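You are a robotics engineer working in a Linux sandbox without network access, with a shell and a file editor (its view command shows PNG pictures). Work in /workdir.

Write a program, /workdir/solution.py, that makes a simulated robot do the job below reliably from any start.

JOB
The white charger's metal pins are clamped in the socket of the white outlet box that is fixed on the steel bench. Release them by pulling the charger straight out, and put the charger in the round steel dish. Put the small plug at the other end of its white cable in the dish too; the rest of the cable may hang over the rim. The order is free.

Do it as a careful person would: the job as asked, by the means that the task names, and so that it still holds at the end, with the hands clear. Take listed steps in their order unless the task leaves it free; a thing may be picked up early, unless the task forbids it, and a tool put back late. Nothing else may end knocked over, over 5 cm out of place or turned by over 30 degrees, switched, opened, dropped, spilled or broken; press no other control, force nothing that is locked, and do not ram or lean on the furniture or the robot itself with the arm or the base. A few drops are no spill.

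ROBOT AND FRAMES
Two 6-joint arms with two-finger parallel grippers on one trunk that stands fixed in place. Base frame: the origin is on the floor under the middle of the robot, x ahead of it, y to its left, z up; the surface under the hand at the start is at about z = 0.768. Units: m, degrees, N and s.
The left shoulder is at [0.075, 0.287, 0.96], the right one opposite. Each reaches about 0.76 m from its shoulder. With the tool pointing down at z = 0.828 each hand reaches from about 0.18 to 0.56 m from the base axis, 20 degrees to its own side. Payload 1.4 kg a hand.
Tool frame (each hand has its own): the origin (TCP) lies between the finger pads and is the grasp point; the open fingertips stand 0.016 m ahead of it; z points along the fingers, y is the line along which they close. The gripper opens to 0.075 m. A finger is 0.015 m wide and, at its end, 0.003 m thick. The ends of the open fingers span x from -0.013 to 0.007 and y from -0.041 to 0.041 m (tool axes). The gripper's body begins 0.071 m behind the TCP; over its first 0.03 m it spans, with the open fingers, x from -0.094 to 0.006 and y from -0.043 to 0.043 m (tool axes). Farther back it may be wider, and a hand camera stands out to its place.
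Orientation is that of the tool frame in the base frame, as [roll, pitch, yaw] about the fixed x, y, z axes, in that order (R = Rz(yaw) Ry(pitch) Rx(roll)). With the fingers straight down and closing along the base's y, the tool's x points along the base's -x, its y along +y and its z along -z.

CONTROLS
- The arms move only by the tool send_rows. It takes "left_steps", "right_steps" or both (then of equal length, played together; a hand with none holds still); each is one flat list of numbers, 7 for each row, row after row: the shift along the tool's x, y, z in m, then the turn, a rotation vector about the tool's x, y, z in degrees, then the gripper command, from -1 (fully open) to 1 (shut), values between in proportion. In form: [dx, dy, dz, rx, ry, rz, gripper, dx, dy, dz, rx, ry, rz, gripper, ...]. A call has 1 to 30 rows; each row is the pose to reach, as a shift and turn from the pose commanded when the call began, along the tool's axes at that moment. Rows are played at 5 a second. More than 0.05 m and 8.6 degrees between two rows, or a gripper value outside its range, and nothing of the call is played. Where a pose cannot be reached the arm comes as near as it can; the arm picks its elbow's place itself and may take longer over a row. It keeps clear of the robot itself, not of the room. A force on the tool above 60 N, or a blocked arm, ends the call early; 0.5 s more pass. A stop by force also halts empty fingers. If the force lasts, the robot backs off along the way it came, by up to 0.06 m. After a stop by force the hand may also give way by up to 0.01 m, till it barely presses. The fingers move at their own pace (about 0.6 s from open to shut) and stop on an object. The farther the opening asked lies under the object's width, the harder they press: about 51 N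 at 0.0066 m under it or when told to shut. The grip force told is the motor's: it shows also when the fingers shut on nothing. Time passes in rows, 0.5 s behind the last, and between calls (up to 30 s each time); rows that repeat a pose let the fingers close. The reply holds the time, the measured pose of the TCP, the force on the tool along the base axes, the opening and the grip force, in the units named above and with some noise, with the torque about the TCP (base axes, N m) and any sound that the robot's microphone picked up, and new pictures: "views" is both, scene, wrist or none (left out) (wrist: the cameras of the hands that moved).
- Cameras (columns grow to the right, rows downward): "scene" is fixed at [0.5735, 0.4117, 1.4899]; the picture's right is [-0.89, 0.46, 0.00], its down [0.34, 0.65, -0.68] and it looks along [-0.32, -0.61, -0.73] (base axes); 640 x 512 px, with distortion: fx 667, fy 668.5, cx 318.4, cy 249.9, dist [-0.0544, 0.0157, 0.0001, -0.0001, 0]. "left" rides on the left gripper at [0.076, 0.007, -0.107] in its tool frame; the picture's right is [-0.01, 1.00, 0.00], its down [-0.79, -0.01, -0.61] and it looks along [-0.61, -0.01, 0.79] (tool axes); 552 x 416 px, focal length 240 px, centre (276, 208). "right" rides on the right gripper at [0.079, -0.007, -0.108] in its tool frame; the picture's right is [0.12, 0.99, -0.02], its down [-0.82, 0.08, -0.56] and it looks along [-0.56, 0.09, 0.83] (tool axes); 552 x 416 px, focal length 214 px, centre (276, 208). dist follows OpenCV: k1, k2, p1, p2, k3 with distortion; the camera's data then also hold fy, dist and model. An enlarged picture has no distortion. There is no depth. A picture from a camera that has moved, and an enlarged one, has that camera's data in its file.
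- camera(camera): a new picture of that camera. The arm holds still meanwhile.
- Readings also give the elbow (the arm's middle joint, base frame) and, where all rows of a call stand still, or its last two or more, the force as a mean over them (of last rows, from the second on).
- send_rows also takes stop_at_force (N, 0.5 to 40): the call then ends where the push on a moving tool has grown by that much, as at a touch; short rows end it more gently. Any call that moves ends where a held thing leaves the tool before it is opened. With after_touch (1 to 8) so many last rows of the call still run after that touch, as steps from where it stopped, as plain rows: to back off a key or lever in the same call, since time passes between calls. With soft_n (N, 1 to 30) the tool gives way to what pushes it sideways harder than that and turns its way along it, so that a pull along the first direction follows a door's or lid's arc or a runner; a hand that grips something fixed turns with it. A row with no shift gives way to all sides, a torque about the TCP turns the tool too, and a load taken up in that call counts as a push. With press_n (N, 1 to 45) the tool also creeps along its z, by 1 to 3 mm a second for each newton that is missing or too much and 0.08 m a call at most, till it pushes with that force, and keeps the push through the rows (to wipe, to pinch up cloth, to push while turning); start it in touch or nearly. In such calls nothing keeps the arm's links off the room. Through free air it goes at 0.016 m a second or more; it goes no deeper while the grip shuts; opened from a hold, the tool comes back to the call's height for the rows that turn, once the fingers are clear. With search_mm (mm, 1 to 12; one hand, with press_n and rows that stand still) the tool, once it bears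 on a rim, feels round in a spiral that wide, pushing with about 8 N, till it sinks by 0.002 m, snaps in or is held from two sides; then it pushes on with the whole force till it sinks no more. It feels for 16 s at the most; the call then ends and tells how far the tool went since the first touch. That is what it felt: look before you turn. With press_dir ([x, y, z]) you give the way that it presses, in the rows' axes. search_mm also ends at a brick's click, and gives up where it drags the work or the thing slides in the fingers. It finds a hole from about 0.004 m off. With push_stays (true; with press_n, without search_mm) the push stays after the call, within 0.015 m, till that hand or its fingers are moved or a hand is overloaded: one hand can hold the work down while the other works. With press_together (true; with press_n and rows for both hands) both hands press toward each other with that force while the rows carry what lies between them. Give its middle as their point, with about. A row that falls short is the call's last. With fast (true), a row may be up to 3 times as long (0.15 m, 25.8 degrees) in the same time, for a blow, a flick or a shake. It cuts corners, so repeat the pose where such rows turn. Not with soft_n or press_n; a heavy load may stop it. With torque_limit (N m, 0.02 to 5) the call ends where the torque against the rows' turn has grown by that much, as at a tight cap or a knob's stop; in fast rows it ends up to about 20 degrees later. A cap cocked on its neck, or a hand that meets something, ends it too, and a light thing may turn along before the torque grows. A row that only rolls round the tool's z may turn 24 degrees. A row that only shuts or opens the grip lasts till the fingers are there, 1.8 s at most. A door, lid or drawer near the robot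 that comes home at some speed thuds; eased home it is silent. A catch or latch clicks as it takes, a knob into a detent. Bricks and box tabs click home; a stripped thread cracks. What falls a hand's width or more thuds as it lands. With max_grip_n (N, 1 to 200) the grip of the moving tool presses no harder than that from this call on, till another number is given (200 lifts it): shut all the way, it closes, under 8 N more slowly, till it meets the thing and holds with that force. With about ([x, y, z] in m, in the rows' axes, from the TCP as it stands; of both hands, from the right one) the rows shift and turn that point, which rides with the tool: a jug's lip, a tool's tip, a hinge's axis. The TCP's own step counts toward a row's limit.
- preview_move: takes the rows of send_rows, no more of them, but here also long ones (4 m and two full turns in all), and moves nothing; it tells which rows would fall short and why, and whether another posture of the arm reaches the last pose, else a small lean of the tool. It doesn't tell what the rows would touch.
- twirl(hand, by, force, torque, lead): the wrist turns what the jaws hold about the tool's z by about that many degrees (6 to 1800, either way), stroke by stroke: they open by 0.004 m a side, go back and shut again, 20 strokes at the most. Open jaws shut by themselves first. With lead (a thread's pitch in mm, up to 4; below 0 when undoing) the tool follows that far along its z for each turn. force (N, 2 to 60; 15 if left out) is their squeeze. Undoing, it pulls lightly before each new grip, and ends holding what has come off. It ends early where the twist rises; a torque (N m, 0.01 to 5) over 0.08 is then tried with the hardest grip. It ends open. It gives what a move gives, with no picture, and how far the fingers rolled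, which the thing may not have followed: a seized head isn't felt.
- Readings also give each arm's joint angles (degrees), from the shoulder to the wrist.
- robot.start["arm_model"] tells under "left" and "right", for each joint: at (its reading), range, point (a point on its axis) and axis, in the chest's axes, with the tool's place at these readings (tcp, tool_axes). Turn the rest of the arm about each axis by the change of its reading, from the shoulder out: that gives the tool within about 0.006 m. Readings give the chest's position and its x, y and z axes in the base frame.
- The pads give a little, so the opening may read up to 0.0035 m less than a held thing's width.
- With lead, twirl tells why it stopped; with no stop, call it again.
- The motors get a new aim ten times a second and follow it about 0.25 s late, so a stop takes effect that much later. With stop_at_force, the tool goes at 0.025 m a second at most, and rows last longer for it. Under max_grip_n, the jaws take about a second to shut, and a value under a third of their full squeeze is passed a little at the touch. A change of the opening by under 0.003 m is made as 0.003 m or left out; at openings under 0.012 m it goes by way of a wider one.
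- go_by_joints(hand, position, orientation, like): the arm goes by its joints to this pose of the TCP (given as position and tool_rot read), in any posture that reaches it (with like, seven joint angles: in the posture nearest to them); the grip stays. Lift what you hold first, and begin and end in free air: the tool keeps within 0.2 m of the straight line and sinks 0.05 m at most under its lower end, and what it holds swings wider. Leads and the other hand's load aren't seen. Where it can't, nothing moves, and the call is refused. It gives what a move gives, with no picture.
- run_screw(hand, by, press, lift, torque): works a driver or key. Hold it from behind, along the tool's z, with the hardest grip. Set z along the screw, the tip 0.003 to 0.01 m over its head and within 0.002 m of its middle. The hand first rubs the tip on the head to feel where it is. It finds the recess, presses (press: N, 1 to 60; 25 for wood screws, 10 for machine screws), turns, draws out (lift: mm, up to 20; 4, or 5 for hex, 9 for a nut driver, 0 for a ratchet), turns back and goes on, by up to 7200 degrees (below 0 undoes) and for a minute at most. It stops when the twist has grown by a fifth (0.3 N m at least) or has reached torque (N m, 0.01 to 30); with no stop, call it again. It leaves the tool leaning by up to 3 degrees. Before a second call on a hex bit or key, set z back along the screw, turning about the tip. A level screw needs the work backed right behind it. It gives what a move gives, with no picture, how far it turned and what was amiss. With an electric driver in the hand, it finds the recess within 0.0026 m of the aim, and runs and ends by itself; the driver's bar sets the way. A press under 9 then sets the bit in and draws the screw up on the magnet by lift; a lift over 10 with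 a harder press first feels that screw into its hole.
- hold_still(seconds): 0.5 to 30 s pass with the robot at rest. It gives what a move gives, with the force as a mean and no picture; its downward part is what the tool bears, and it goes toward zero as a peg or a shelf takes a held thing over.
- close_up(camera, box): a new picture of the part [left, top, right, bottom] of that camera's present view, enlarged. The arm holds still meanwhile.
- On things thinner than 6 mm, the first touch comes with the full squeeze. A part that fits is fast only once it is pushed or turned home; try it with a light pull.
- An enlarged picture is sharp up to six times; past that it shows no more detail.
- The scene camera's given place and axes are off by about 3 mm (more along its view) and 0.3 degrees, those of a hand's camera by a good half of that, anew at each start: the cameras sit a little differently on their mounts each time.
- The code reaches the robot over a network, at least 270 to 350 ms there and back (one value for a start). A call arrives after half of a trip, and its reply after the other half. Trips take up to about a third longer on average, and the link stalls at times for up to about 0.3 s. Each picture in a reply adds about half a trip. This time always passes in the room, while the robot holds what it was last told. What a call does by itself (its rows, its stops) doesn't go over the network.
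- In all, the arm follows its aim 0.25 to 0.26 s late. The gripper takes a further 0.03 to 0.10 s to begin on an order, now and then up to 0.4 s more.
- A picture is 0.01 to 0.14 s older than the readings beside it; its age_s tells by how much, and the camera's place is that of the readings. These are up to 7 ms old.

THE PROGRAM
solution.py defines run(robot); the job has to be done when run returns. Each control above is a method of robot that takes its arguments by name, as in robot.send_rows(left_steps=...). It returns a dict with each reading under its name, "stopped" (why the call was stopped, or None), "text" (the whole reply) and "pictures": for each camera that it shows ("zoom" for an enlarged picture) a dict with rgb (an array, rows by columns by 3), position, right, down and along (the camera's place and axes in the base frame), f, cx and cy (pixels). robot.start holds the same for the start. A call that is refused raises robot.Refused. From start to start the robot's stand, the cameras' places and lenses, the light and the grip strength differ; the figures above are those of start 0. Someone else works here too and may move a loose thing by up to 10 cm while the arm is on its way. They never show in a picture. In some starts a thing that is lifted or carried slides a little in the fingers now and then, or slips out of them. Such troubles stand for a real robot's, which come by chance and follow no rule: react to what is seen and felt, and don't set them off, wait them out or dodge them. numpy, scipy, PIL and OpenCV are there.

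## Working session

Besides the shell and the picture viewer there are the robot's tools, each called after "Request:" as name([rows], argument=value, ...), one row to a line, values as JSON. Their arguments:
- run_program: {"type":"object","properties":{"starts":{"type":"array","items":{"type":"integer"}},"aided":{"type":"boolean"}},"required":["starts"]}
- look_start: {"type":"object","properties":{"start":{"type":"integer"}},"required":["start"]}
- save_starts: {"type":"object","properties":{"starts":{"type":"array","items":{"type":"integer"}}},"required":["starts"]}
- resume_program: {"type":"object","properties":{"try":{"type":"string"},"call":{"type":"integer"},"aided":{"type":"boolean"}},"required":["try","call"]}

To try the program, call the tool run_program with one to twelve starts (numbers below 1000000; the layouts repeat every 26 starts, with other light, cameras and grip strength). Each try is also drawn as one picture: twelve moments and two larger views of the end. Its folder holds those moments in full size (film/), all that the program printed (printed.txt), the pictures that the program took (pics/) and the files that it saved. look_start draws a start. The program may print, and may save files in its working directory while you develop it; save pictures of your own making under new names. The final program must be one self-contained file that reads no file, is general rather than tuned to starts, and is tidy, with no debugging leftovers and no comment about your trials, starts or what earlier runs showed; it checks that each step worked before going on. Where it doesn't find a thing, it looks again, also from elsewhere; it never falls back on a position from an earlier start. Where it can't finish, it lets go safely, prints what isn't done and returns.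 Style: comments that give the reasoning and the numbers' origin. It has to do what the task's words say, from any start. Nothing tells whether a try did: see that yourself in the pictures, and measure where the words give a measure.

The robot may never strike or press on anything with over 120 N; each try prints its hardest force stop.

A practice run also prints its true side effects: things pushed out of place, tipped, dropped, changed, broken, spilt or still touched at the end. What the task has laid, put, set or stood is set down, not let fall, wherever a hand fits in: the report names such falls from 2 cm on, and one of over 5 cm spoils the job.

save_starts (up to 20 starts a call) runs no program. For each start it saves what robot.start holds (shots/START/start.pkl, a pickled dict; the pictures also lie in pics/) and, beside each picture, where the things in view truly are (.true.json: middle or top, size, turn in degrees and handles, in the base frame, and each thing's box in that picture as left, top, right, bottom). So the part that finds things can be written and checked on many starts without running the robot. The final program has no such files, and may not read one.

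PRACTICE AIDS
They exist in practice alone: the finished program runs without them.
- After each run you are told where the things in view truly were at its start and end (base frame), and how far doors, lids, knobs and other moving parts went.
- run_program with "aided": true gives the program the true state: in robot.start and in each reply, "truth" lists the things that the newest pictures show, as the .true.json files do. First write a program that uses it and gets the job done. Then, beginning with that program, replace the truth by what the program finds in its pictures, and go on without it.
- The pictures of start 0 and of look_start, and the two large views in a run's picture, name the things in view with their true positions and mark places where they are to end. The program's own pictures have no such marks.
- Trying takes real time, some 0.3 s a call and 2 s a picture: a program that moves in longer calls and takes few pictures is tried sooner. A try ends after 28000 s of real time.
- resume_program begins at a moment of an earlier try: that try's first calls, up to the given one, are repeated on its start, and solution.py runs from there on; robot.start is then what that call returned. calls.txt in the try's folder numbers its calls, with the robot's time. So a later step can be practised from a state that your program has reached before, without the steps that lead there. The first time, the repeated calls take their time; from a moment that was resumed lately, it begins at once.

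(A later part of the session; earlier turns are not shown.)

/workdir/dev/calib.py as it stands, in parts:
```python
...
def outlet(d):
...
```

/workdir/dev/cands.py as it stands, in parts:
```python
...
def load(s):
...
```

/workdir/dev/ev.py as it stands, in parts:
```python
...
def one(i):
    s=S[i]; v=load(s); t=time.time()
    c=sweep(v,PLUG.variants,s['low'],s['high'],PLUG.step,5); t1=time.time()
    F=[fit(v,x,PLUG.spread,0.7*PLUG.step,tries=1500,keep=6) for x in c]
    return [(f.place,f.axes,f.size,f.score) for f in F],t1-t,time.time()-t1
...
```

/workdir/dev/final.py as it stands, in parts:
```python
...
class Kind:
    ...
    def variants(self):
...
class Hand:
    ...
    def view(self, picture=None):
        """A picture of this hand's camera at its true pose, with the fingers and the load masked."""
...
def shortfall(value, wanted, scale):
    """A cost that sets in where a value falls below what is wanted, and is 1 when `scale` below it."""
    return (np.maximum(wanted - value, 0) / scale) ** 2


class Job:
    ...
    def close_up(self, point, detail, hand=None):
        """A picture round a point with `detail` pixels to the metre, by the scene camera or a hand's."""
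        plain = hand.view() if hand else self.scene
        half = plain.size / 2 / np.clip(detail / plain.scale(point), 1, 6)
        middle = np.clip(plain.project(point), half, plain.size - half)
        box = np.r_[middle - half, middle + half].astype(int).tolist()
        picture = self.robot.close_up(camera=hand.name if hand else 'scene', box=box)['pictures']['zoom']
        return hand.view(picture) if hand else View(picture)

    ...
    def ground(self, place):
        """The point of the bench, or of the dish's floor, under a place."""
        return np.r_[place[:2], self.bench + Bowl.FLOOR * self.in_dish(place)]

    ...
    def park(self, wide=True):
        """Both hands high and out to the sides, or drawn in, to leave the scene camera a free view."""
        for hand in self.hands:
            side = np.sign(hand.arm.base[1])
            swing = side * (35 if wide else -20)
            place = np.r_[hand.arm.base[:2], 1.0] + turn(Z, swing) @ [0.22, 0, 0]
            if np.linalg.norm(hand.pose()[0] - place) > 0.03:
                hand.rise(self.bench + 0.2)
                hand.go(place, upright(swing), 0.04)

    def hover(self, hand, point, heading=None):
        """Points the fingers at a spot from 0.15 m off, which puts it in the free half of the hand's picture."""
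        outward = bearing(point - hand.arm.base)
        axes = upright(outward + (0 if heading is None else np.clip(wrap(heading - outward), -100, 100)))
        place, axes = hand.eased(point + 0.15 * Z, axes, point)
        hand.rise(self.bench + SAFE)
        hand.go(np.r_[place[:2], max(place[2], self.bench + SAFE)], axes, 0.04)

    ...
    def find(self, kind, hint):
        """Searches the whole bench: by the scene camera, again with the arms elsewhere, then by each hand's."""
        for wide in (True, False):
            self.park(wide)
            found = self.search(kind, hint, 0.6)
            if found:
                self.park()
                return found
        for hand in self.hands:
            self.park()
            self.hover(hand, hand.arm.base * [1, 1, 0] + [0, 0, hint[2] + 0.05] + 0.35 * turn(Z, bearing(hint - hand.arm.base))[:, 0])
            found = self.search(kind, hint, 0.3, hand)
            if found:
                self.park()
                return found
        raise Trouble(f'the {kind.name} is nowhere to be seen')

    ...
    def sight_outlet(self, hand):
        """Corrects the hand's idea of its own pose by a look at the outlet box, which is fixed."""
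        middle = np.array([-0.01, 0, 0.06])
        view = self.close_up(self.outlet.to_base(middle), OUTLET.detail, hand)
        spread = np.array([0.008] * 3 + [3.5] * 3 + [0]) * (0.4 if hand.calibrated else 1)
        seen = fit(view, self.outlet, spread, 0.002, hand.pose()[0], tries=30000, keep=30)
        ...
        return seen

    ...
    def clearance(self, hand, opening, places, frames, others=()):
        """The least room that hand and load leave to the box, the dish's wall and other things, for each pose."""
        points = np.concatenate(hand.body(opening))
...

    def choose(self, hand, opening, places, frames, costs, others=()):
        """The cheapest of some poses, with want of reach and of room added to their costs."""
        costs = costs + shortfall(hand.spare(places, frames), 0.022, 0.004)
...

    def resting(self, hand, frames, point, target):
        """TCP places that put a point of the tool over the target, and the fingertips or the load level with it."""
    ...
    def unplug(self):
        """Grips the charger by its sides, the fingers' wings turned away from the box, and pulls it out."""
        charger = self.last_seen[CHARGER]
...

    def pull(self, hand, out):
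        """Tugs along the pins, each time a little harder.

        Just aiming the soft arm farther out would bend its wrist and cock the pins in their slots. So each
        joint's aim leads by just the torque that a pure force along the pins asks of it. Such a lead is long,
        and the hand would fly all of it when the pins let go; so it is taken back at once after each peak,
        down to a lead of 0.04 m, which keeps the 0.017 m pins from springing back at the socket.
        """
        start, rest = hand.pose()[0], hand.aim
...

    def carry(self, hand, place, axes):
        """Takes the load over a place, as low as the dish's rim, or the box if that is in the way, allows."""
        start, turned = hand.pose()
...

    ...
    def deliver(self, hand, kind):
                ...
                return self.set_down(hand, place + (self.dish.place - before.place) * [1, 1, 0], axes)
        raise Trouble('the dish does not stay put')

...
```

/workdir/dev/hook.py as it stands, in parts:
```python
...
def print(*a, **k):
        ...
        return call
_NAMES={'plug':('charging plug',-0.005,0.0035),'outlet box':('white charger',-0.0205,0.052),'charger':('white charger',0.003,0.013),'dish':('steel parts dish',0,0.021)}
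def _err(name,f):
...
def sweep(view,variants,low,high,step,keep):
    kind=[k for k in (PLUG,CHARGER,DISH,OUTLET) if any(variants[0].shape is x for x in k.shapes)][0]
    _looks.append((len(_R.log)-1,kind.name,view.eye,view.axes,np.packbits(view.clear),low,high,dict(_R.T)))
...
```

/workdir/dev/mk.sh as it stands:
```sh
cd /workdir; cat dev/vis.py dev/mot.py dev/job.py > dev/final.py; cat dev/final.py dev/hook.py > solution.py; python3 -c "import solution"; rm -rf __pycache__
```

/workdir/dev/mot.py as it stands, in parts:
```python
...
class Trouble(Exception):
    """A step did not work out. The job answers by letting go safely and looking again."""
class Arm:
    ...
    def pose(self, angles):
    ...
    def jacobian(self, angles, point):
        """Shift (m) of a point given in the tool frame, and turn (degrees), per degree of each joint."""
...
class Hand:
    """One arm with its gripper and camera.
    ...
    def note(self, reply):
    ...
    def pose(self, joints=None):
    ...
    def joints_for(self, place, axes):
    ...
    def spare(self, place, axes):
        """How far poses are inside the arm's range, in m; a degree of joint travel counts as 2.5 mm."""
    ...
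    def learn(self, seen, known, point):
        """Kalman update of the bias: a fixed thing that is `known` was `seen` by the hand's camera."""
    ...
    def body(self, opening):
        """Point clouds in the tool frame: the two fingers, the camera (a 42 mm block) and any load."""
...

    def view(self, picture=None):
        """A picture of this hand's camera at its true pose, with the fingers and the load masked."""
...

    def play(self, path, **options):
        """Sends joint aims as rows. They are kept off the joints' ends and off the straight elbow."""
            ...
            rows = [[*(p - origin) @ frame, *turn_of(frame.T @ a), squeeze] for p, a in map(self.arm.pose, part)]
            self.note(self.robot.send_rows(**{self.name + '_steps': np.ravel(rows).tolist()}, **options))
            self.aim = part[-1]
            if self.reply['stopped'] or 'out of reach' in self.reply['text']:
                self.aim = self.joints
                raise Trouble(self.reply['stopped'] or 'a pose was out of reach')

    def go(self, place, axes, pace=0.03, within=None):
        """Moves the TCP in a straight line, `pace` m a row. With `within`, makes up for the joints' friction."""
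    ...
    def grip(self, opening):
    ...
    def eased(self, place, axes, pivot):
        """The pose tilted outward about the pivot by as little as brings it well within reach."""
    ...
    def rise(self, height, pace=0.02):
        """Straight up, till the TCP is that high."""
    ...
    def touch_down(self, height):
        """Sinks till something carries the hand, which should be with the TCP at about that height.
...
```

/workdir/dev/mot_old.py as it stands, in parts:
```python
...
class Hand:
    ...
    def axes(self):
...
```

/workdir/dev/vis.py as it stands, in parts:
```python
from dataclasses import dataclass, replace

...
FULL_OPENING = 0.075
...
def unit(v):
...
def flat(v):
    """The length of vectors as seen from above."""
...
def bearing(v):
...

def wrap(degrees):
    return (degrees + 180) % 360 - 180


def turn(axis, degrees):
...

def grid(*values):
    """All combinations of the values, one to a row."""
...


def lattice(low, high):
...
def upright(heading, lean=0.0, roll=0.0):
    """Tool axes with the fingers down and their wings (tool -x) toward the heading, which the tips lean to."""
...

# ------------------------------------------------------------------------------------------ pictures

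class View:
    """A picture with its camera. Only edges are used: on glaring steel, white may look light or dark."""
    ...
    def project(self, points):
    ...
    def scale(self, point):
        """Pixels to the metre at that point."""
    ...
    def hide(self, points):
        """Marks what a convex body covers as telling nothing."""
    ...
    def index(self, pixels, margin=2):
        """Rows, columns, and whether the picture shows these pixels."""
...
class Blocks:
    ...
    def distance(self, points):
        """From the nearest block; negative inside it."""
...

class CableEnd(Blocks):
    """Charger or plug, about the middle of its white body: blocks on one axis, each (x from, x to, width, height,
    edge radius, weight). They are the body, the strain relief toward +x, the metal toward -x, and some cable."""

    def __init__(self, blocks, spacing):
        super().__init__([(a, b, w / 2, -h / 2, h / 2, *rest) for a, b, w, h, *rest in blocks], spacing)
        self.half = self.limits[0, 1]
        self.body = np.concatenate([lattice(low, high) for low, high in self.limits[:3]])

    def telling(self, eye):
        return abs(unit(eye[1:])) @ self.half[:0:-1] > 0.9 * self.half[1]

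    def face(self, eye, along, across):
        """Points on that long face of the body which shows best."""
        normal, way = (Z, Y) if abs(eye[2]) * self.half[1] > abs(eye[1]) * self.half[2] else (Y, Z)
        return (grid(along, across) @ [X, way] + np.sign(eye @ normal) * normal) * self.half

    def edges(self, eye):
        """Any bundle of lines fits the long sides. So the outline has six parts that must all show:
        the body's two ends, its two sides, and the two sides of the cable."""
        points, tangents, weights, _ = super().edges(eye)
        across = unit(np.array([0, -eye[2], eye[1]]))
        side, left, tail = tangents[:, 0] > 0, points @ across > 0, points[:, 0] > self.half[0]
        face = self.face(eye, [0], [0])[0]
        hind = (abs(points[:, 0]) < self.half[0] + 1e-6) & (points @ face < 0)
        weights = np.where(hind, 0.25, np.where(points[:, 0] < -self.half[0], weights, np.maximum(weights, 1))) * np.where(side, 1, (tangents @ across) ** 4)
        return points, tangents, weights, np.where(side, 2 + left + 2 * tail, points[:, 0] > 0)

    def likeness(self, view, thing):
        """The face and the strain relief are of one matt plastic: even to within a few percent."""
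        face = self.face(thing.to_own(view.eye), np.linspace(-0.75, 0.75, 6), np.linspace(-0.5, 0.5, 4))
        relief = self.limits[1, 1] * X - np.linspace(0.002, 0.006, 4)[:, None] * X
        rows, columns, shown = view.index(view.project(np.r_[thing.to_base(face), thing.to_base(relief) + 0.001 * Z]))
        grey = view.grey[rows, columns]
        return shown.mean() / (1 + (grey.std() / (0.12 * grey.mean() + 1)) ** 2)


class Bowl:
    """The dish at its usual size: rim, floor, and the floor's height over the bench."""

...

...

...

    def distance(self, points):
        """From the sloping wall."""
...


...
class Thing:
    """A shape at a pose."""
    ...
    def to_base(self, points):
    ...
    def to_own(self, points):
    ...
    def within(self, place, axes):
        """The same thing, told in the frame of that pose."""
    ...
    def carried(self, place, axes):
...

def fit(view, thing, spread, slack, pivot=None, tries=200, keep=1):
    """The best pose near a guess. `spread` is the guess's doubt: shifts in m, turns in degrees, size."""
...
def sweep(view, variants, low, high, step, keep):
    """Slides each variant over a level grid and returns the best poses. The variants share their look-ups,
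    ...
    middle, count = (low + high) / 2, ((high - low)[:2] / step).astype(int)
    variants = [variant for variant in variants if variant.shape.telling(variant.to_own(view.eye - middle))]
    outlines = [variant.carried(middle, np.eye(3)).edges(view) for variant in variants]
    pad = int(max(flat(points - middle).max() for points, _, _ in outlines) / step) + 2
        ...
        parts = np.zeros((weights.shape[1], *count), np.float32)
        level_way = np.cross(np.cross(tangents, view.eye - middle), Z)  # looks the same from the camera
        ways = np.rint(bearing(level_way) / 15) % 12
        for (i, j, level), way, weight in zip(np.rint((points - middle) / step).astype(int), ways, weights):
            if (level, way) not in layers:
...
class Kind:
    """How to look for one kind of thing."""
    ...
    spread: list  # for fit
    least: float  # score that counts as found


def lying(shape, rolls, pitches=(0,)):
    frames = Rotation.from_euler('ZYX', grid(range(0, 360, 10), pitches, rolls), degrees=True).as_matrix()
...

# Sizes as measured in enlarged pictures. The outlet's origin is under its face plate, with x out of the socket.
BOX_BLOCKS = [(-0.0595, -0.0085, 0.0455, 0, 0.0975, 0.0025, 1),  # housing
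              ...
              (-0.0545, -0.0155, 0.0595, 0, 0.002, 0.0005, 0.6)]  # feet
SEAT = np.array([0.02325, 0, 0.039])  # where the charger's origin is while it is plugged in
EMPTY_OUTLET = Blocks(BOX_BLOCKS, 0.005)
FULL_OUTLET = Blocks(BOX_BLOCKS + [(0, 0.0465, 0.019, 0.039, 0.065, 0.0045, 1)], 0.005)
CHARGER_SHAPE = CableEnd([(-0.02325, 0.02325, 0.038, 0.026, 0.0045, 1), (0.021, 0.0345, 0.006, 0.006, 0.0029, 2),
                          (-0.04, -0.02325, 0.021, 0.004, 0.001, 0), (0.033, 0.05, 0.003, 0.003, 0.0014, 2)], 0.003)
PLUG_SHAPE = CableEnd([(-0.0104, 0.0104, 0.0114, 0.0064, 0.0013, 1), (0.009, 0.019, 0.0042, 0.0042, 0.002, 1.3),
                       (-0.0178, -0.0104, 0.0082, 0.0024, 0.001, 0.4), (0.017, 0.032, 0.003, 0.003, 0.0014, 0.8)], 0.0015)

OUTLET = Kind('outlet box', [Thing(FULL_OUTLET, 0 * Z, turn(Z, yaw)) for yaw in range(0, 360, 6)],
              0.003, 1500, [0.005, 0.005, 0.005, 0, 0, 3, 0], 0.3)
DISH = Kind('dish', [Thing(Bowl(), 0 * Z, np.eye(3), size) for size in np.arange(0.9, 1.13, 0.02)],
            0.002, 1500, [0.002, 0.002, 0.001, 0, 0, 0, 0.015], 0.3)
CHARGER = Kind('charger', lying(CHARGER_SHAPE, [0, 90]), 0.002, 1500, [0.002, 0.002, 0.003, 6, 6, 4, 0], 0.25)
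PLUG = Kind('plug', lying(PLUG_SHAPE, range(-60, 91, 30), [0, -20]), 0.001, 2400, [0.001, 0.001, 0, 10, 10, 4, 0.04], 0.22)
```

```bash
cd /workdir && export OMP_NUM_THREADS=1; python3 - <<'E'
s=open('dev/vis.py').read()
a=s.index("class CableEnd"); b=s.index("class Bowl")
s=s[:a]+'''class CableEnd(Blocks):
    """Charger or plug, about the middle of its white body: blocks on one axis, each (x from, x to, width, height,
    edge radius, weight). They are the body, the strain relief toward +x, the metal toward -x, and some cable."""

    def __init__(self, blocks, spacing):
        super().__init__([(a, b, w / 2, -h / 2, h / 2, *rest) for a, b, w, h, *rest in blocks], spacing)
        self.half = self.limits[0, 1]
        self.body = np.concatenate([lattice(low, high) for low, high in self.limits[:3]])

    def facing(self, eye):
        """The normal of that long face of the body which shows best, and the way across the body in the picture."""
        normal = Z if abs(eye[2]) * self.half[1] > abs(eye[1]) * self.half[2] else Y
        return np.sign(eye @ normal) * normal, unit(np.array([0, -eye[2], eye[1]]))

    def edges(self, eye):
        """Any bundle of lines fits the long sides. So the outline has six parts that must all show: the body's
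        two ends, its two sides, and the two sides of the cable. Its lower edges lie in shade and count little."""
        points, tangents, weights, _ = super().edges(eye)
        normal, across = self.facing(eye)
        metal, tail = points[:, 0] < -self.half[0] - 1e-6, points[:, 0] > self.half[0] + 1e-6
        side = tangents[:, 0] > 0
        weights = np.where(metal | tail, weights, np.where(points @ normal > 0, 1, 0.25))
        weights = weights * np.where(side, 1, (tangents @ across) ** 4)
        return points, tangents, weights, np.where(side, 2 + (points @ across > 0) + 2 * tail, points[:, 0] > 0)

    def likeness(self, view, thing):
        """Face and strain relief are of one matt plastic: even, and unlike what lies on either side of them."""
        normal, across = self.facing(thing.to_own(view.eye))
        face = (grid(np.linspace(-0.7, 0.7, 6), [-0.4, 0, 0.4]) @ [X, np.cross(X, normal)] + normal) * self.half
        relief = np.outer(self.limits[1, 1, 0] - np.linspace(0.002, 0.006, 3), X) + 0.001 * thing.axes[2]
        line, aside = np.outer(np.linspace(-0.7, 2.2, 10), X * self.half), (abs(across) @ self.half + 0.002) * across
        own, left, right = (view.grey[view.index(view.project(thing.to_base(points)))[:2]]
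                            for points in (np.r_[face, relief], line + aside, line - aside))
        step = 0.13 * own.mean() + 1  # about twice what shading and grain make
        contrast = min(abs(left - own.mean()).mean(), abs(right - own.mean()).mean())
        return min(contrast / step, 1) / (1 + (own.std() / step) ** 2)


'''+s[b:]
s=s.replace('''    variants = [variant for variant in variants if variant.shape.telling(variant.to_own(view.eye - middle))]
''','')
s=s.replace('''        level_way = np.cross(np.cross(tangents, view.eye - middle), Z)  # looks the same from the camera
        ways = np.rint(bearing(level_way) / 15) % 12
''','''        ways = np.rint(bearing(slid(tangents, view.eye - middle, 0)) / 15) % 12
''')
s=s.replace('''def grid(''','''def slid(v, sight, height):
    """Points or directions, moved along a line of sight to a height."""
    return v + sight * (height - v[..., 2:]) / sight[2]


def grid(''')
a=s.index("def lying"); b=s.index("# Sizes as measured")
s=s[:a]+'''def lying(shape, tilts):
    """The shape at every heading, for each pair of pitch and roll."""
    angles = [(yaw, *tilt) for tilt in tilts for yaw in range(0, 360, 10)]
    frames = Rotation.from_euler('ZYX', angles, degrees=True).as_matrix()
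    return [Thing(shape, abs(axes[2]) @ shape.half * Z, axes) for axes in frames]


'''+s[b:]
a=s.index("OUTLET = Kind(")
s=s[:a]+'''OUTLET = Kind('outlet box', [Thing(FULL_OUTLET, 0 * Z, turn(Z, yaw)) for yaw in range(0, 360, 6)],
              0.003, 1500, [0.005, 0.005, 0.005, 0, 0, 3, 0], 0.3, 0.38)
DISH = Kind('dish', [Thing(Bowl(), 0 * Z, np.eye(3), size) for size in np.arange(0.9, 1.13, 0.02)],
            0.002, 1500, [0.002, 0.002, 0.001, 0, 0, 0, 0.015], 0.3, 0.38)
CHARGER = Kind('charger', lying(CHARGER_SHAPE, [(0, 0), (0, 90)]),
               0.002, 1500, [0.002, 0.002, 0, 8, 8, 4, 0.03], 0.17, 0.26)
PLUG = Kind('plug', lying(PLUG_SHAPE, [(0, 0)] + [(-15, roll) for roll in range(-72, 73, 36)]),  # the cable tilts it
            0.001, 2400, [0.001, 0.001, 0, 10, 10, 4, 0.04], 0.17, 0.26)
'''
s=s.replace("    least: float  # score that counts as found\n","    least: float  # score that counts where the thing is expected\n    sure: float  # score that counts anywhere: above what clutter reaches\n")
s=s.replace("SEAT = np.array([0.02325, 0, 0.039])","SEAT = np.array([0.02325, 0, 0.052])")
open('dev/vis.py','w').write(s)
e=open('dev/ev.py').read().replace("PLUG.step,5)","PLUG.step,10)").replace("tries=1500,keep=6","tries=1000,keep=4"); open('dev/ev.py','w').write(e)
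E
time python3 dev/ev.py
```

```text
missed 10:96 left; missed 10:103 scene; missed 10:104 scene; missed 10:169 scene; missed 14:84 right; missed 22:90 right; 
 [0.11 0.17 0.21 0.21 0.26 0.27 0.3  0.31 0.31 0.31 0.32 0.34 0.36 0.36 0.36 0.36 0.37 0.37 0.38 0.38 0.39 0.39 0.39 0.4  0.41 0.41 0.41 0.42 0.42 0.42 0.42 0.42 0.42 0.43 0.43 0.43 0.43 0.44 0.45
 0.46 0.46 0.46 0.47 0.47 0.48 0.48 0.49 0.49 0.49 0.49 0.5  0.5  0.5  0.51 0.51 0.52 0.52 0.52 0.52 0.52 0.52 0.54 0.56 0.59]
[0.3  0.28 0.26 0.25 0.25 0.24 0.24 0.23 0.21 0.21 0.2  0.2  0.2  0.19 0.19 0.19 0.19 0.18 0.18 0.17 0.17 0.17 0.16 0.16 0.16 0.16 0.15 0.14 0.14 0.14]
[2.75 0.58]
real	2m25.065s
user	4m39.465s
sys	0m4.150s
```

View /workdir/dev/m0.png

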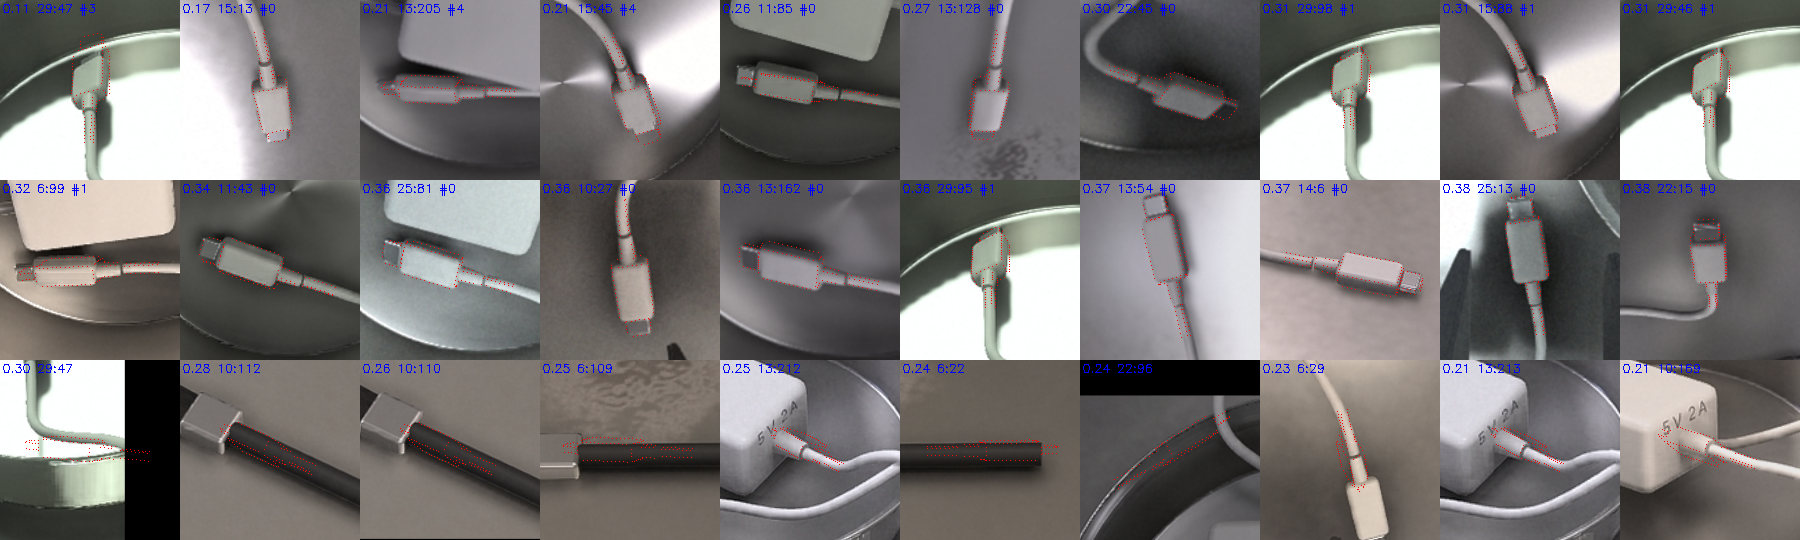

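```bash
cd /workdir && export OMP_NUM_THREADS=1; python3 - <<'E'
s=open('dev/vis.py').read()
a=s.index("    def likeness(self, view, thing):\n        \"\"\"Face and"); b=s.index("class Bowl")
s=s[:a]+'''    def likeness(self, view, thing):
        """Face and strain relief are of one matt plastic: even, and unlike what lies on either side of them.
        Seen edge-on, the body is much like any rod, so such poses count less."""
        normal, across = self.facing(thing.to_own(view.eye))
        breadth = abs(across) @ self.half
        face = (grid(np.linspace(-0.7, 0.7, 6), [-0.4, 0, 0.4]) @ [X, np.cross(X, normal)] + normal) * self.half
        relief = np.outer(self.limits[1, 1, 0] - np.linspace(0.002, 0.006, 3), X) + 0.001 * thing.axes[2]
        line, aside = np.outer(np.linspace(-0.7, 2.2, 10), X * self.half), (breadth + 0.002) * across
        own, left, right = (view.grey[view.index(view.project(thing.to_base(points)))[:2]]
                            for points in (np.r_[face, relief], line + aside, line - aside))
        grain = 0.07 * own.mean() + 1  # with the shading of the round parts
        contrast = min(abs(left - own.mean()).mean(), abs(right - own.mean()).mean())
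        return min(breadth / self.half[1], 1) * min(contrast / grain, 1) / (1 + (own.std() / grain / 2) ** 2)


'''+s[b:]
open('dev/vis.py','w').write(s)
E
cp dev/job.py dev/job_b.py
cat > dev/job.py <<'E'


# ------------------------------------------------------------------------------------------- the job

BENCH = 0.768  # as told, to within a centimetre; the outlet box then gives the real height
TIPS = np.array([-0.002, 0, 0.015])  # midway between the fingertips, in the tool frame
SAFE = 0.14  # TCP over the bench at which the whole hand passes over the outlet box
PLAY = 0.022  # the fingers come down this much wider than the thing: 11 mm a side for the aim's error
STIFFNESS = np.array([80, 80, 80, 10, 10, 10])  # N m a radian: each joint's torque over its lag
ATTEMPTS = 7  # for each of plug and charger


def shortfall(value, wanted, scale):
    """A cost that sets in where a value falls below what is wanted, and is 1 when `scale` below it."""
    return (np.maximum(wanted - value, 0) / scale) ** 2


class Job:
    """The plug goes first, while the dish has room for the fingers; the charger then weighs the cable down.
    Each attempt begins with a fresh look, so a thing that slipped or was moved is simply fetched again."""

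    def __init__(self, robot):
        self.robot = robot
        self.hands = [Hand(robot, 'left'), Hand(robot, 'right')]
        self.scene = View(robot.start['pictures']['scene'])
        self.bench = BENCH
        self.outlet = self.dish = None
        self.last_seen = {}
        self.attempts = {PLUG: 0, CHARGER: 0}
        self.undone = [PLUG, CHARGER]

    # ---- looking

    def close_up(self, point, detail, hand=None):
        """A picture round a point with `detail` pixels to the metre, by the scene camera or a hand's."""
        plain = hand.view() if hand else self.scene
        half = plain.size / 2 / np.clip(detail / plain.scale(point), 1, 6)
        middle = np.clip(plain.project(point), half, plain.size - half)
        box = np.r_[middle - half, middle + half].astype(int).tolist()
        picture = self.robot.close_up(camera=hand.name if hand else 'scene', box=box)['pictures']['zoom']
        return hand.view(picture) if hand else View(picture)

    def in_dish(self, place, inset=0.0):
        return self.dish is not None and flat(place - self.dish.place) < Bowl.RADIUS * self.dish.size - 0.006 - inset

    def ground(self, place):
        """The point of the bench, or of the dish's floor, under a place."""
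        return np.r_[place[:2], self.bench + Bowl.FLOOR * self.in_dish(place)]

    def settled(self, thing, eye):
        """One picture tells little of a small thing's distance and tilt: it is laid level on what is under it."""
        sight, on_side = thing.place - eye, abs(thing.axes[2, 1]) > abs(thing.axes[2, 2])
        axes = turn(Z, bearing(slid(thing.axes[:, 0], sight, 0))) @ turn(X, 90 * on_side)
        place = slid(thing.place, sight, self.ground(thing.place)[2] + abs(axes[2]) @ thing.shape.half)
        return replace(thing, place=place, axes=axes, size=1.0)

    def search(self, kind, hint, radius, hand=None):
        """Looks outward from the hint, picture by picture, for a thing that stands at the hint's height."""
        spots = hint + grid(*[np.arange(-radius, radius + 0.001, 0.02)] * 2, [0])
        spots = spots[np.argsort(flat(spots - hint))]
        plain = hand.view() if hand else self.scene
        in_reach = (np.min([flat(spots - h.arm.base) for h in self.hands], axis=0) < 0.7) & (spots[:, 0] > 0.18)
        spots = spots[(flat(spots - hint) < radius + 0.01) & in_reach & plain.index(plain.project(spots))[2]]
        best, middle = None, 10 * kind.step * Z  # a thing is some 20 steps high and ends 30 from its origin
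        while len(spots) and not (best and best.score > kind.sure):
            window = plain.size / 2 - 30 * kind.step * kind.detail
            view = self.close_up(spots[flat(spots - spots[0]) < window[0] / kind.detail].mean(0) + middle, kind.detail, hand)
            for low, high in self.outlet.shape.limits if self.outlet else ():
                view.hide(self.outlet.to_base(lattice(low, high)))
            covered = (abs(view.project(spots + middle) - view.size / 2) < window).all(1)
            covered = (flat(spots - spots[0]) < 0.05) | covered & (flat(spots - spots[0]) < 0.25)
            low, high = spots[covered].min(0) - 0.015 * (X + Y), spots[covered].max(0) + 0.015 * (X + Y)
            for guess in sweep(view, kind.variants, low, high, kind.step, keep=10):
                found = fit(view, guess, kind.spread, 0.7 * kind.step)
                needed = kind.least if flat(found.place - hint) < 0.065 and radius < 0.2 else kind.sure
                if found.score > max(needed, best.score if best else 0):
                    best = found
            spots = spots[~covered]
        return self.settled(best, plain.eye) if best and kind in (PLUG, CHARGER) else best

    def park(self, wide=True):
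        """Both hands high and out to the sides, or drawn in, to leave the scene camera a free view."""
        for hand in self.hands:
            swing = np.sign(hand.arm.base[1]) * (35 if wide else -20)
            place = np.r_[hand.arm.base[:2], 1.0] + turn(Z, swing) @ [0.22, 0, 0]
            if np.linalg.norm(hand.pose()[0] - place) > 0.03:
                hand.rise(self.bench + 0.2)
                hand.go(place, upright(swing), 0.04)

    def hover(self, hand, point, swing=0.0):
        """Points the fingers at a spot from 0.15 m off, which puts it in the free half of the hand's picture."""
        axes = upright(bearing(point - hand.arm.base) + np.clip(wrap(swing), -100, 100))
        place, axes = hand.eased(point + 0.15 * Z, axes, point)
        hand.rise(self.bench + SAFE)
        hand.opening = FULL_OPENING
        hand.go(np.r_[place[:2], max(place[2], self.bench + SAFE)], axes, 0.04)

    def find(self, kind, hint):
        """Searches the whole bench: by the scene camera, again with the arms elsewhere, then by each hand's."""
        for wide, hand in [(True, None), (False, None)] + [(True, hand) for hand in self.hands]:
            self.park(wide)
            if hand:
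                ahead = turn(Z, np.clip(bearing(hint - hand.arm.base), -45, 45)) @ [0.35, 0, 0]
                self.hover(hand, np.r_[hand.arm.base[:2], self.bench + 0.05] + ahead)
            found = self.search(kind, hint, 0.3 if hand else 0.6, hand)
            if found:
                self.park()
                return found
        raise Trouble(f'the {kind.name} is nowhere to be seen')

    def sight_outlet(self, hand):
        """Corrects the hand's idea of its own pose by a look at the outlet box, which is fixed."""
        middle = np.array([-0.01, 0, 0.06])
        view = self.close_up(self.outlet.to_base(middle), OUTLET.detail, hand)
        spread = np.array([0.008] * 3 + [3.5] * 3 + [0]) * (0.4 if hand.calibrated else 1)
        seen = fit(view, self.outlet, spread, 0.002, hand.pose()[0], tries=30000, keep=30)
        seen = fit(view, seen, [0.002] * 3 + [2] * 3 + [0], 0.001, seen.to_base(middle), tries=4000, keep=6)
        if seen.score > OUTLET.least:
            hand.learn(seen, self.outlet, middle)
        return seen

    def calibrate(self, hand):
        for swing in (0, 50, -50):
            if not hand.calibrated:
                self.hover(hand, self.outlet.to_base([0, 0, 0.06]), swing)
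                self.sight_outlet(hand)

    def look_at_outlet(self):
        """The first look fixes the box, and with it the bench's height; later ones tell if the charger is in it."""
        first = self.outlet is None
        self.outlet = self.outlet or self.find(OUTLET, np.array([0.4, 0.05, BENCH]))
        view = self.close_up(self.outlet.to_base(0.05 * Z), 2 * OUTLET.detail)
        fits = [fit(view, replace(self.outlet, shape=shape), OUTLET.spread, 0.001) for shape in (FULL_OUTLET, EMPTY_OUTLET)]
        print('outlet', [round(f.score, 3) for f in fits])
        if first:
            self.outlet = fit(view, fits[0], OUTLET.spread, 0.001)
            self.bench = self.outlet.place[2]
        else:
            self.outlet.shape = max(fits, key=lambda one: one.score).shape
        if self.outlet.shape is FULL_OUTLET:
            self.last_seen[CHARGER] = Thing(CHARGER_SHAPE, self.outlet.to_base(SEAT), self.outlet.axes)

    def is_done(self, kind):
        """Whether the thing is seen in the dish: by the scene camera, or else by a hand's from three sides."""
        if kind not in self.last_seen or not self.in_dish(self.last_seen[kind].place):
            return False
        floor = self.ground(self.dish.place)
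        found = self.search(kind, floor, 0.06)
        hand = min(self.hands, key=lambda h: flat(floor - h.arm.base))
        for swing in (0, 90, -90):
            if not (found and found.score > kind.sure and self.in_dish(found.place, found.shape.half[1])):
                self.calibrate(hand)
                self.hover(hand, floor, swing)
                found = self.search(kind, floor, 0.06, hand) or found
        self.park()
        self.last_seen[kind] = found or self.last_seen[kind]
        return found and self.in_dish(found.place, found.shape.half[1])

    def survey(self):
        self.park()
        self.look_at_outlet()
        self.dish = self.find(DISH, np.r_[(self.dish or self.outlet).place[:2], self.bench])
        self.undone = [kind for kind in (PLUG, CHARGER) if not self.is_done(kind)]

    # ---- planning

    def clearance(self, hand, opening, places, frames, others=()):
        """The least room that hand and load leave to the box, the dish's wall and other things, for each pose."""
        points = places[:, None] + np.concatenate(hand.body(opening)) @ frames.transpose(0, 2, 1)
        return np.min([thing.distance(points).min(1) for thing in (self.outlet, self.dish, *others)], axis=0)

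    def choose(self, hand, kind, opening, places, frames, costs):
        """The cheapest of some poses, with want of reach and of room added to their costs."""
        costs = costs + shortfall(hand.spare(places, frames), 0.022, 0.004)
        good = np.argsort(costs)[:1000]
        room = self.clearance(hand, opening, places[good], frames[good], [self.last_seen[CHARGER]] * (kind is PLUG))
        costs = costs[good] + shortfall(room, 0.016, 0.004)
        return costs.min(), places[good[costs.argmin()]], frames[good[costs.argmin()]]

    def plan_grasp(self, hand, kind):
        """Across the body, either way round. Far out, the hand has to lean, grip askew, or roll; rolled by more
        than 12 degrees, the upper fingertip would pass over the plug."""
        thing = self.last_seen[kind]
        flip, askew, lean, roll = grid([0, 180], range(-30, 31, 10), range(-15, 46, 5), range(-12, 13, 3)).T
        frames = upright(bearing(thing.axes[:, 0]) + flip + askew, lean, roll)
        places = hand.resting(frames, TIPS - thing.shape.half[2] * Z, self.ground(thing.place))
        over_dish = self.dish.place + 0.03 * Z
        lean_there = tilt(hand.eased(over_dish, upright(bearing(over_dish - hand.arm.base)), over_dish)[1][:, 2])
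        costs = (askew / 9) ** 2 + (roll / 6) ** 2 + shortfall(40, lean_there, 3)
        costs += ((lean - lean_there) / 20) ** 2  # gripped with the lean that the dish asks for, it arrives level
        return self.choose(hand, kind, 2 * thing.shape.half[1] + PLAY, places, frames, costs)

    def plan_set_down(self, hand, kind):
        """In the dish, level, with the cable leading out toward where the rest of it lies.

        The stiff cable lifts an end that lies near the rim which it crosses, so the plug goes beyond the
        middle. Both go somewhat to one side, to leave room for the other.
        """
        heading, lean, roll, side = grid(range(0, 360, 10), range(-15, 46, 5), range(-20, 21, 5), [-1, 1]).T
        frames = upright(heading, lean, roll)
        axes = frames @ hand.load.axes
        cable = unit(axes[:, :, 0] * [1, 1, 0])
        beyond, aside = (0.02, 0.02) if kind is PLUG else (0.004, 0.016)
        targets = self.ground(self.dish.place) - beyond * cable + aside * side[:, None] * np.cross(Z, cable)
        rest = self.last_seen[kind].to_base([0.15, 0, 0]) - self.dish.place
        costs = (np.minimum(tilt(axes[:, :, 1]), tilt(axes[:, :, 2])) / (14 if kind is PLUG else 7)) ** 2
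        costs += (wrap(bearing(cable) - bearing(rest)) / 45) ** 2
        other = self.last_seen.get(CHARGER if kind is PLUG else PLUG)
        if other:
            points = (other.to_base(other.shape.body) - targets[:, None]) * [1, 1, 0] @ axes
            costs += shortfall(hand.load.shape.distance(points).min(1), 0.014, 0.009)
        return self.choose(hand, kind, hand.width + 0.013, hand.resting(frames, hand.load.place, targets), frames, costs)

    # ---- handling

    def look_again(self, kind, thing, hand):
        """Where a loose thing is by now, or None. Someone may have moved it by up to 0.1 m."""
        hint = thing.place if kind is DISH else self.ground(thing.place)
        return self.search(kind, hint, 0.02, hand) or self.search(kind, hint, 0.12) or self.search(kind, hint, 0.12, hand)

    def shut_on(self, hand, thing):
        before, half = hand.joints, thing.shape.half
        held = thing.within(*hand.pose())
        hand.grip(0)
        if not 2 * half[2] * 0.7 < hand.width < 2 * half[1] + 0.003:  # the pads give, so it reads a little small
            raise Trouble(f'the fingers shut to {hand.width:.4f} m, so not on the body')
        # The fingers have centred and squared it, or, where it is fixed, it has done so with them.
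        across = held.axes[:, 1 + abs(held.axes[1, 1:]).argmax()]
        squaring = cv2.Rodrigues(np.cross(across * np.sign(across[1]), Y))[0]
        hand.load = replace(held, place=held.place * [1, 0, 1], axes=squaring @ held.axes)
        hand.play([hand.aim + hand.joints - before])

    def pick_up(self, kind):
        """Takes a loose plug or charger, with the fingertips resting beside it. The hand looks twice on its way."""
        hand = min(self.hands, key=lambda h: self.plan_grasp(h, kind)[0])
        self.calibrate(hand)
        thing, axes = self.last_seen[kind], self.plan_grasp(hand, kind)[2]
        self.hover(hand, thing.place, bearing(-axes[:, 0]) - bearing(thing.place - hand.arm.base))
        self.confirm(kind, hand)
        thing, (cost, place, axes) = self.last_seen[kind], self.plan_grasp(hand, kind)
        print('grasp', kind.name, round(cost, 1))
        if cost > 45:
            raise Trouble('no hand can get at it')
        above = np.r_[place[:2], self.bench + SAFE - 0.02]
        hand.opening = 2 * thing.shape.half[1] + PLAY
        hand.go(*hand.eased(above, axes, above))
        hand.go(place + 0.045 * Z, axes, 0.02)
        place = place + self.confirm(kind, hand)
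        hand.go(place + 0.02 * Z, axes, 0.01, within=0.003)
        thing, high = self.last_seen[kind], hand.touch_down(place[2])
        self.shut_on(hand, replace(thing, place=thing.place + high * Z))
        return hand

    def confirm(self, kind, hand):
        """Looks again and returns the small correction to the thing's place. A large one spoils the plan."""
        before = self.last_seen[kind]
        self.last_seen[kind] = self.look_again(kind, before, hand) or before
        shift = self.last_seen[kind].place - before.place
        if flat(shift) > 0.03:
            raise Trouble('it is no longer where it was')
        return shift

    def unplug(self):
        """Grips the charger by its sides, the fingers' wings turned away from the box, and pulls it out."""
        out = self.outlet.axes[:, 0]
        place = self.outlet.to_base([0.03, 0, 0.058])  # the fingertips end 3 mm above the charger's underside
        leans, opening = np.arange(0, 17, 2), 2 * CHARGER_SHAPE.half[1] + PLAY
        plans = {hand: self.choose(hand, CHARGER, opening, np.tile(place, (len(leans), 1)), upright(bearing(out), leans),
                                   ((leans - 4) / 8) ** 2 + shortfall(0.45, flat(self.dish.place - hand.arm.base), 0.1))
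                 for hand in self.hands}
        hand = min(plans, key=lambda h: plans[h][0])
        axes = plans[hand][2]
        self.calibrate(hand)
        self.hover(hand, place, bearing(out) - bearing(place - hand.arm.base))
        hand.opening = opening
        for ahead, above in ((0.02, 0.07), (0.01, 0.035)):
            near = place + ahead * out + above * Z
            hand.go(*hand.eased(near, axes, near), 0.02, within=0.004)
            self.sight_outlet(hand)
        if not hand.calibrated:
            raise Trouble("the hand's camera does not make out the outlet box")
        hand.go(place + 0.004 * out, axes, 0.01)
        hand.go(place, axes, within=0.0015)
        self.shut_on(hand, self.last_seen[CHARGER])
        self.pull(hand, out)
        self.outlet.shape = EMPTY_OUTLET
        clear = place + 0.06 * out + 0.01 * Z
        hand.go(*hand.eased(clear, axes, clear), 0.015)
        return hand

    def pull(self, hand, out):
        """Tugs along the pins, each time a little harder.

        Just aiming the soft arm farther out would bend its wrist and cock the pins in their slots. So each
        joint's aim leads by just the torque that a pure force along the pins asks of it. Such a lead is long,
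        and the hand would fly all of it when the pins let go; so it is taken back at once after each peak,
        down to a lead of 0.04 m, which keeps the 0.017 m pins from springing back at the socket.
        """
        start, rest = hand.pose()[0], hand.aim
        levers = np.degrees(out @ hand.arm.jacobian(hand.joints + hand.bias[:6], hand.load.place)[:3])
        lead = np.degrees(levers / STIFFNESS)  # degrees a newton
        gentle = 0.04 / (levers ** 2 / STIFFNESS).sum()
        hand.play([rest + lead * force for force in np.linspace(0, gentle, 5)])
        for peak in np.arange(gentle + 3, 45, 3):
            if (hand.pose()[0] - start) @ out > 0.022:
                return
            forces = [*np.arange(gentle, peak - 1, 3), *np.arange(peak, gentle, -12), gentle, gentle]
            hand.play([rest + lead * force for force in forces], fast=True)
            print('tug', round(peak), hand.reply.get('heard'), end=' ')
        raise Trouble('it does not come out')

    def carry(self, hand, place, axes):
        """Takes the load over a place, as low as the dish's rim, or the box if that is in the way, allows."""
        start, shares = hand.pose()[0], np.linspace(0, 1, 20)[:, None]
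        track = (start + shares * (place - start)) * [1, 1, 0] + self.bench * Z
        frames = np.array([hand.pose(q)[1] for q in hand.aim + shares * (hand.joints_for(place, axes) - hand.aim)])
        for height in (Bowl.HEIGHT * self.dish.size + 0.018, 0.12):
            places = hand.resting(frames, 0 * Z, track + height * Z)
            if self.clearance(hand, hand.width, places, frames).min() > 0.012:
                break
        hand.rise(places[:, 2].max(), 0.012)
        above = np.r_[place[:2], places[:, 2].max()]
        hand.go(*hand.eased(above, axes, above), 0.015)

    def set_down(self, hand, kind, place, axes):
        hand.go(place + 0.02 * Z, axes, 0.01, within=0.005)
        hand.touch_down(place[2])
        self.release(hand, kind)

    def release(self, hand, kind):
        if hand.load:
            self.last_seen[kind], hand.load = hand.load.carried(*hand.pose()), None
        hand.grip(hand.width + 0.013)
        hand.rise(self.bench + SAFE, 0.012)

    def deliver(self, hand, kind):
        for _ in range(4):
            cost, place, axes = self.plan_set_down(hand, kind)
            print('set', kind.name, round(cost, 1))
            if cost > 28:  # out of this hand's reach: it goes on the bench, for the other one
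                return self.put_aside(hand, kind)
            self.carry(hand, place, axes)
            before, self.dish = self.dish, self.look_again(DISH, self.dish, hand) or self.dish
            shift = (self.dish.place - before.place) * [1, 1, 0]
            if flat(shift) < 0.015:
                return self.set_down(hand, kind, place + shift, axes)
        raise Trouble('the dish does not stay put')

    def put_aside(self, hand, kind):
        """Sets the load on the bench at the nearest spot that is clear of box and dish."""
        place, axes = hand.pose()
        shifts = grid(*[np.arange(-0.16, 0.161, 0.02)] * 2, [0])
        frames = np.tile(axes, (len(shifts), 1, 1))
        places = hand.resting(frames, 0 * Z, shifts + [*place[:2], self.bench])
        costs = (flat(shifts) / 0.05) ** 2 + 100 * self.in_dish(places)
        _, place, axes = self.choose(hand, kind, hand.width + PLAY, places, frames, costs)
        self.carry(hand, place, axes)
        self.set_down(hand, kind, place, axes)

    def let_go(self, kind):
        """After trouble: a loose load is set down; a pull on anything else is eased before the fingers open."""
        for hand in self.hands:
            fixed = kind is CHARGER and self.outlet.shape is FULL_OUTLET
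            for _ in range(3):
                with suppress(Trouble):
                    if hand.load and hand.width > 0.002 and not fixed:
                        self.put_aside(hand, kind)
            with suppress(Trouble):
                if hand.opening == 0:
                    hand.play([hand.joints])
                    self.release(hand, kind)

    def attempt(self, kind):
        if kind is CHARGER and self.outlet.shape is FULL_OUTLET:
            return self.deliver(self.unplug(), kind)
        hint = self.last_seen[kind].place if kind in self.last_seen else (self.outlet.to_base(0.2 * X) + self.dish.place) / 2
        thing = self.last_seen[kind] = self.find(kind, self.ground(hint))
        if not self.in_dish(thing.place, thing.shape.half[1]):
            self.deliver(self.pick_up(kind), kind)

    def do(self):
        while True:
            self.survey()
            kinds = [kind for kind in self.undone if self.attempts[kind] < ATTEMPTS]
            if not kinds:
                return
            kind = min(kinds, key=lambda k: self.attempts[k] // 3)  # one that keeps failing lets the other go first
            self.attempts[kind] += 1
            try:
                self.attempt(kind)
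            except Trouble as trouble:
                print(f'With the {kind.name}: {trouble}.')
                self.let_go(kind)


def run(robot):
    job = Job(robot)
    for _ in range(3):
        try:
            job.do()
            break
        except Trouble as trouble:
            print(f'While looking round: {trouble}.')
    with suppress(Trouble):
        job.park()
    for kind in job.undone:
        print(f'Not done: the {kind.name} was not seen to lie in the dish.')
E
python3 - <<'E'
s=open('dev/vis.py').read()
s=s.replace("from dataclasses","from contextlib import suppress\nfrom dataclasses")
s=s.replace("tries=200, keep=1","tries=1000, keep=4")
s=s.replace('''def wrap(''','''def tilt(v):
    """The angle between a line and the vertical."""
    return np.degrees(np.arctan2(flat(v), abs(v[..., 2])))


def wrap(''')
open('dev/vis.py','w').write(s)
m=open('dev/mot.py').read()
m=m.replace('''    def view(self, picture=None):''','''    def resting(self, frames, point, target):
        """TCP places that put a point of the tool over the target, and the fingertips or the load level with it."""
        lowest = (frames[:, 2] @ np.concatenate(self.body(self.width if self.load else 0.012)).T).min(1)
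        return np.c_[(target - frames @ point)[:, :2], target[..., 2] - lowest]

    def view(self, picture=None):''')
m=m.replace('''            self.note(self.robot.send_rows(**{self.name + '_steps': np.ravel(rows).tolist()}, **options))
''','''            try:
                self.note(self.robot.send_rows(**{self.name + '_steps': np.ravel(rows).tolist()}, **options))
            except self.robot.Refused as refusal:
                raise Trouble(str(refusal)) from refusal
''')
open('dev/mot.py','w').write(m)
h=open('dev/hook.py').read()
h=h.replace("-0.005,0.0035)","-0.005,0)").replace("0.003,0.013)","0.003,0)")
h=h.replace("if any(variants[0].shape is x for x in k.shapes)","if variants is k.variants")
open('dev/hook.py','w').write(h)
E
sh dev/mk.sh; python3 - <<'E'
import json,glob
for s in range(26):
    T={t['name']:t for f in glob.glob(f'shots/{s}/pics/*.true.json') for t in (lambda j:j if isinstance(j,list) else j['things'])(json.load(open(f)))}
    print(s,*[(T[n]['centre'][:2],round(T[n]['yaw']-90)) if n in T else None for n in('white charger','charging plug')],T['steel parts dish']['centre'][:2])
E
```

```text
0 ([0.353, 0.009], 43) ([0.511, 0.012], -216) [0.476, -0.156]
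1 ([0.369, 0.01], 46) ([0.567, -0.018], -166) [0.5, -0.15]
2 ([0.33, -0.008], 47) ([0.502, -0.005], -177) [0.462, -0.167]
3 ([0.391, -0.016], 43) ([0.494, -0.028], -269) [0.514, -0.181]
4 ([0.325, -0.009], 50) ([0.535, 0.001], -206) [0.466, -0.16]
5 ([0.35, 0.035], 51) ([0.511, 0.015], 88) [0.495, -0.112]
6 ([0.451, 0.439], 38) ([0.623, 0.433], -268) [0.559, 0.263]
7 ([0.32, -0.051], 43) ([0.497, -0.018], -200) [0.443, -0.217]
8 ([0.339, -0.028], 46) ([0.519, -0.078], -230) [0.471, -0.187]
9 ([0.351, 0.031], 48) ([0.492, -0.003], -180) [0.486, -0.125]
10 ([0.476, 0.419], 7) ([0.541, 0.293], -202) [0.476, 0.212]
11 ([0.317, -0.057], 41) ([0.405, -0.057], 73) [0.433, -0.228]
12 ([0.35, -0.023], 45) ([0.476, -0.075], -201) [0.477, -0.186]
13 ([0.549, 0.3], 2) ([0.647, 0.162], 85) [0.531, 0.094]
14 ([0.41, -0.114], -230) ([0.441, 0.075], -93) [0.581, 0.001]
15 ([0.468, -0.038], -220) ([0.458, 0.162], -152) [0.618, 0.104]
16 ([0.417, -0.061], -222) ([0.374, 0.106], -84) [0.571, 0.076]
17 ([0.373, -0.049], 39) ([0.498, -0.121], -262) [0.482, -0.224]
18 ([0.412, -0.021], -220) ([0.438, 0.169], -119) [0.561, 0.122]
19 ([0.313, -0.011], 44) ([0.488, -0.017], -223) [0.44, -0.174]
20 ([0.343, -0.009], 49) ([0.493, -0.029], -223) [0.481, -0.162]Traceback (most recent call last):
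  File "<stdin>", line 4, in <module>
KeyError: 'steel parts dish'
```

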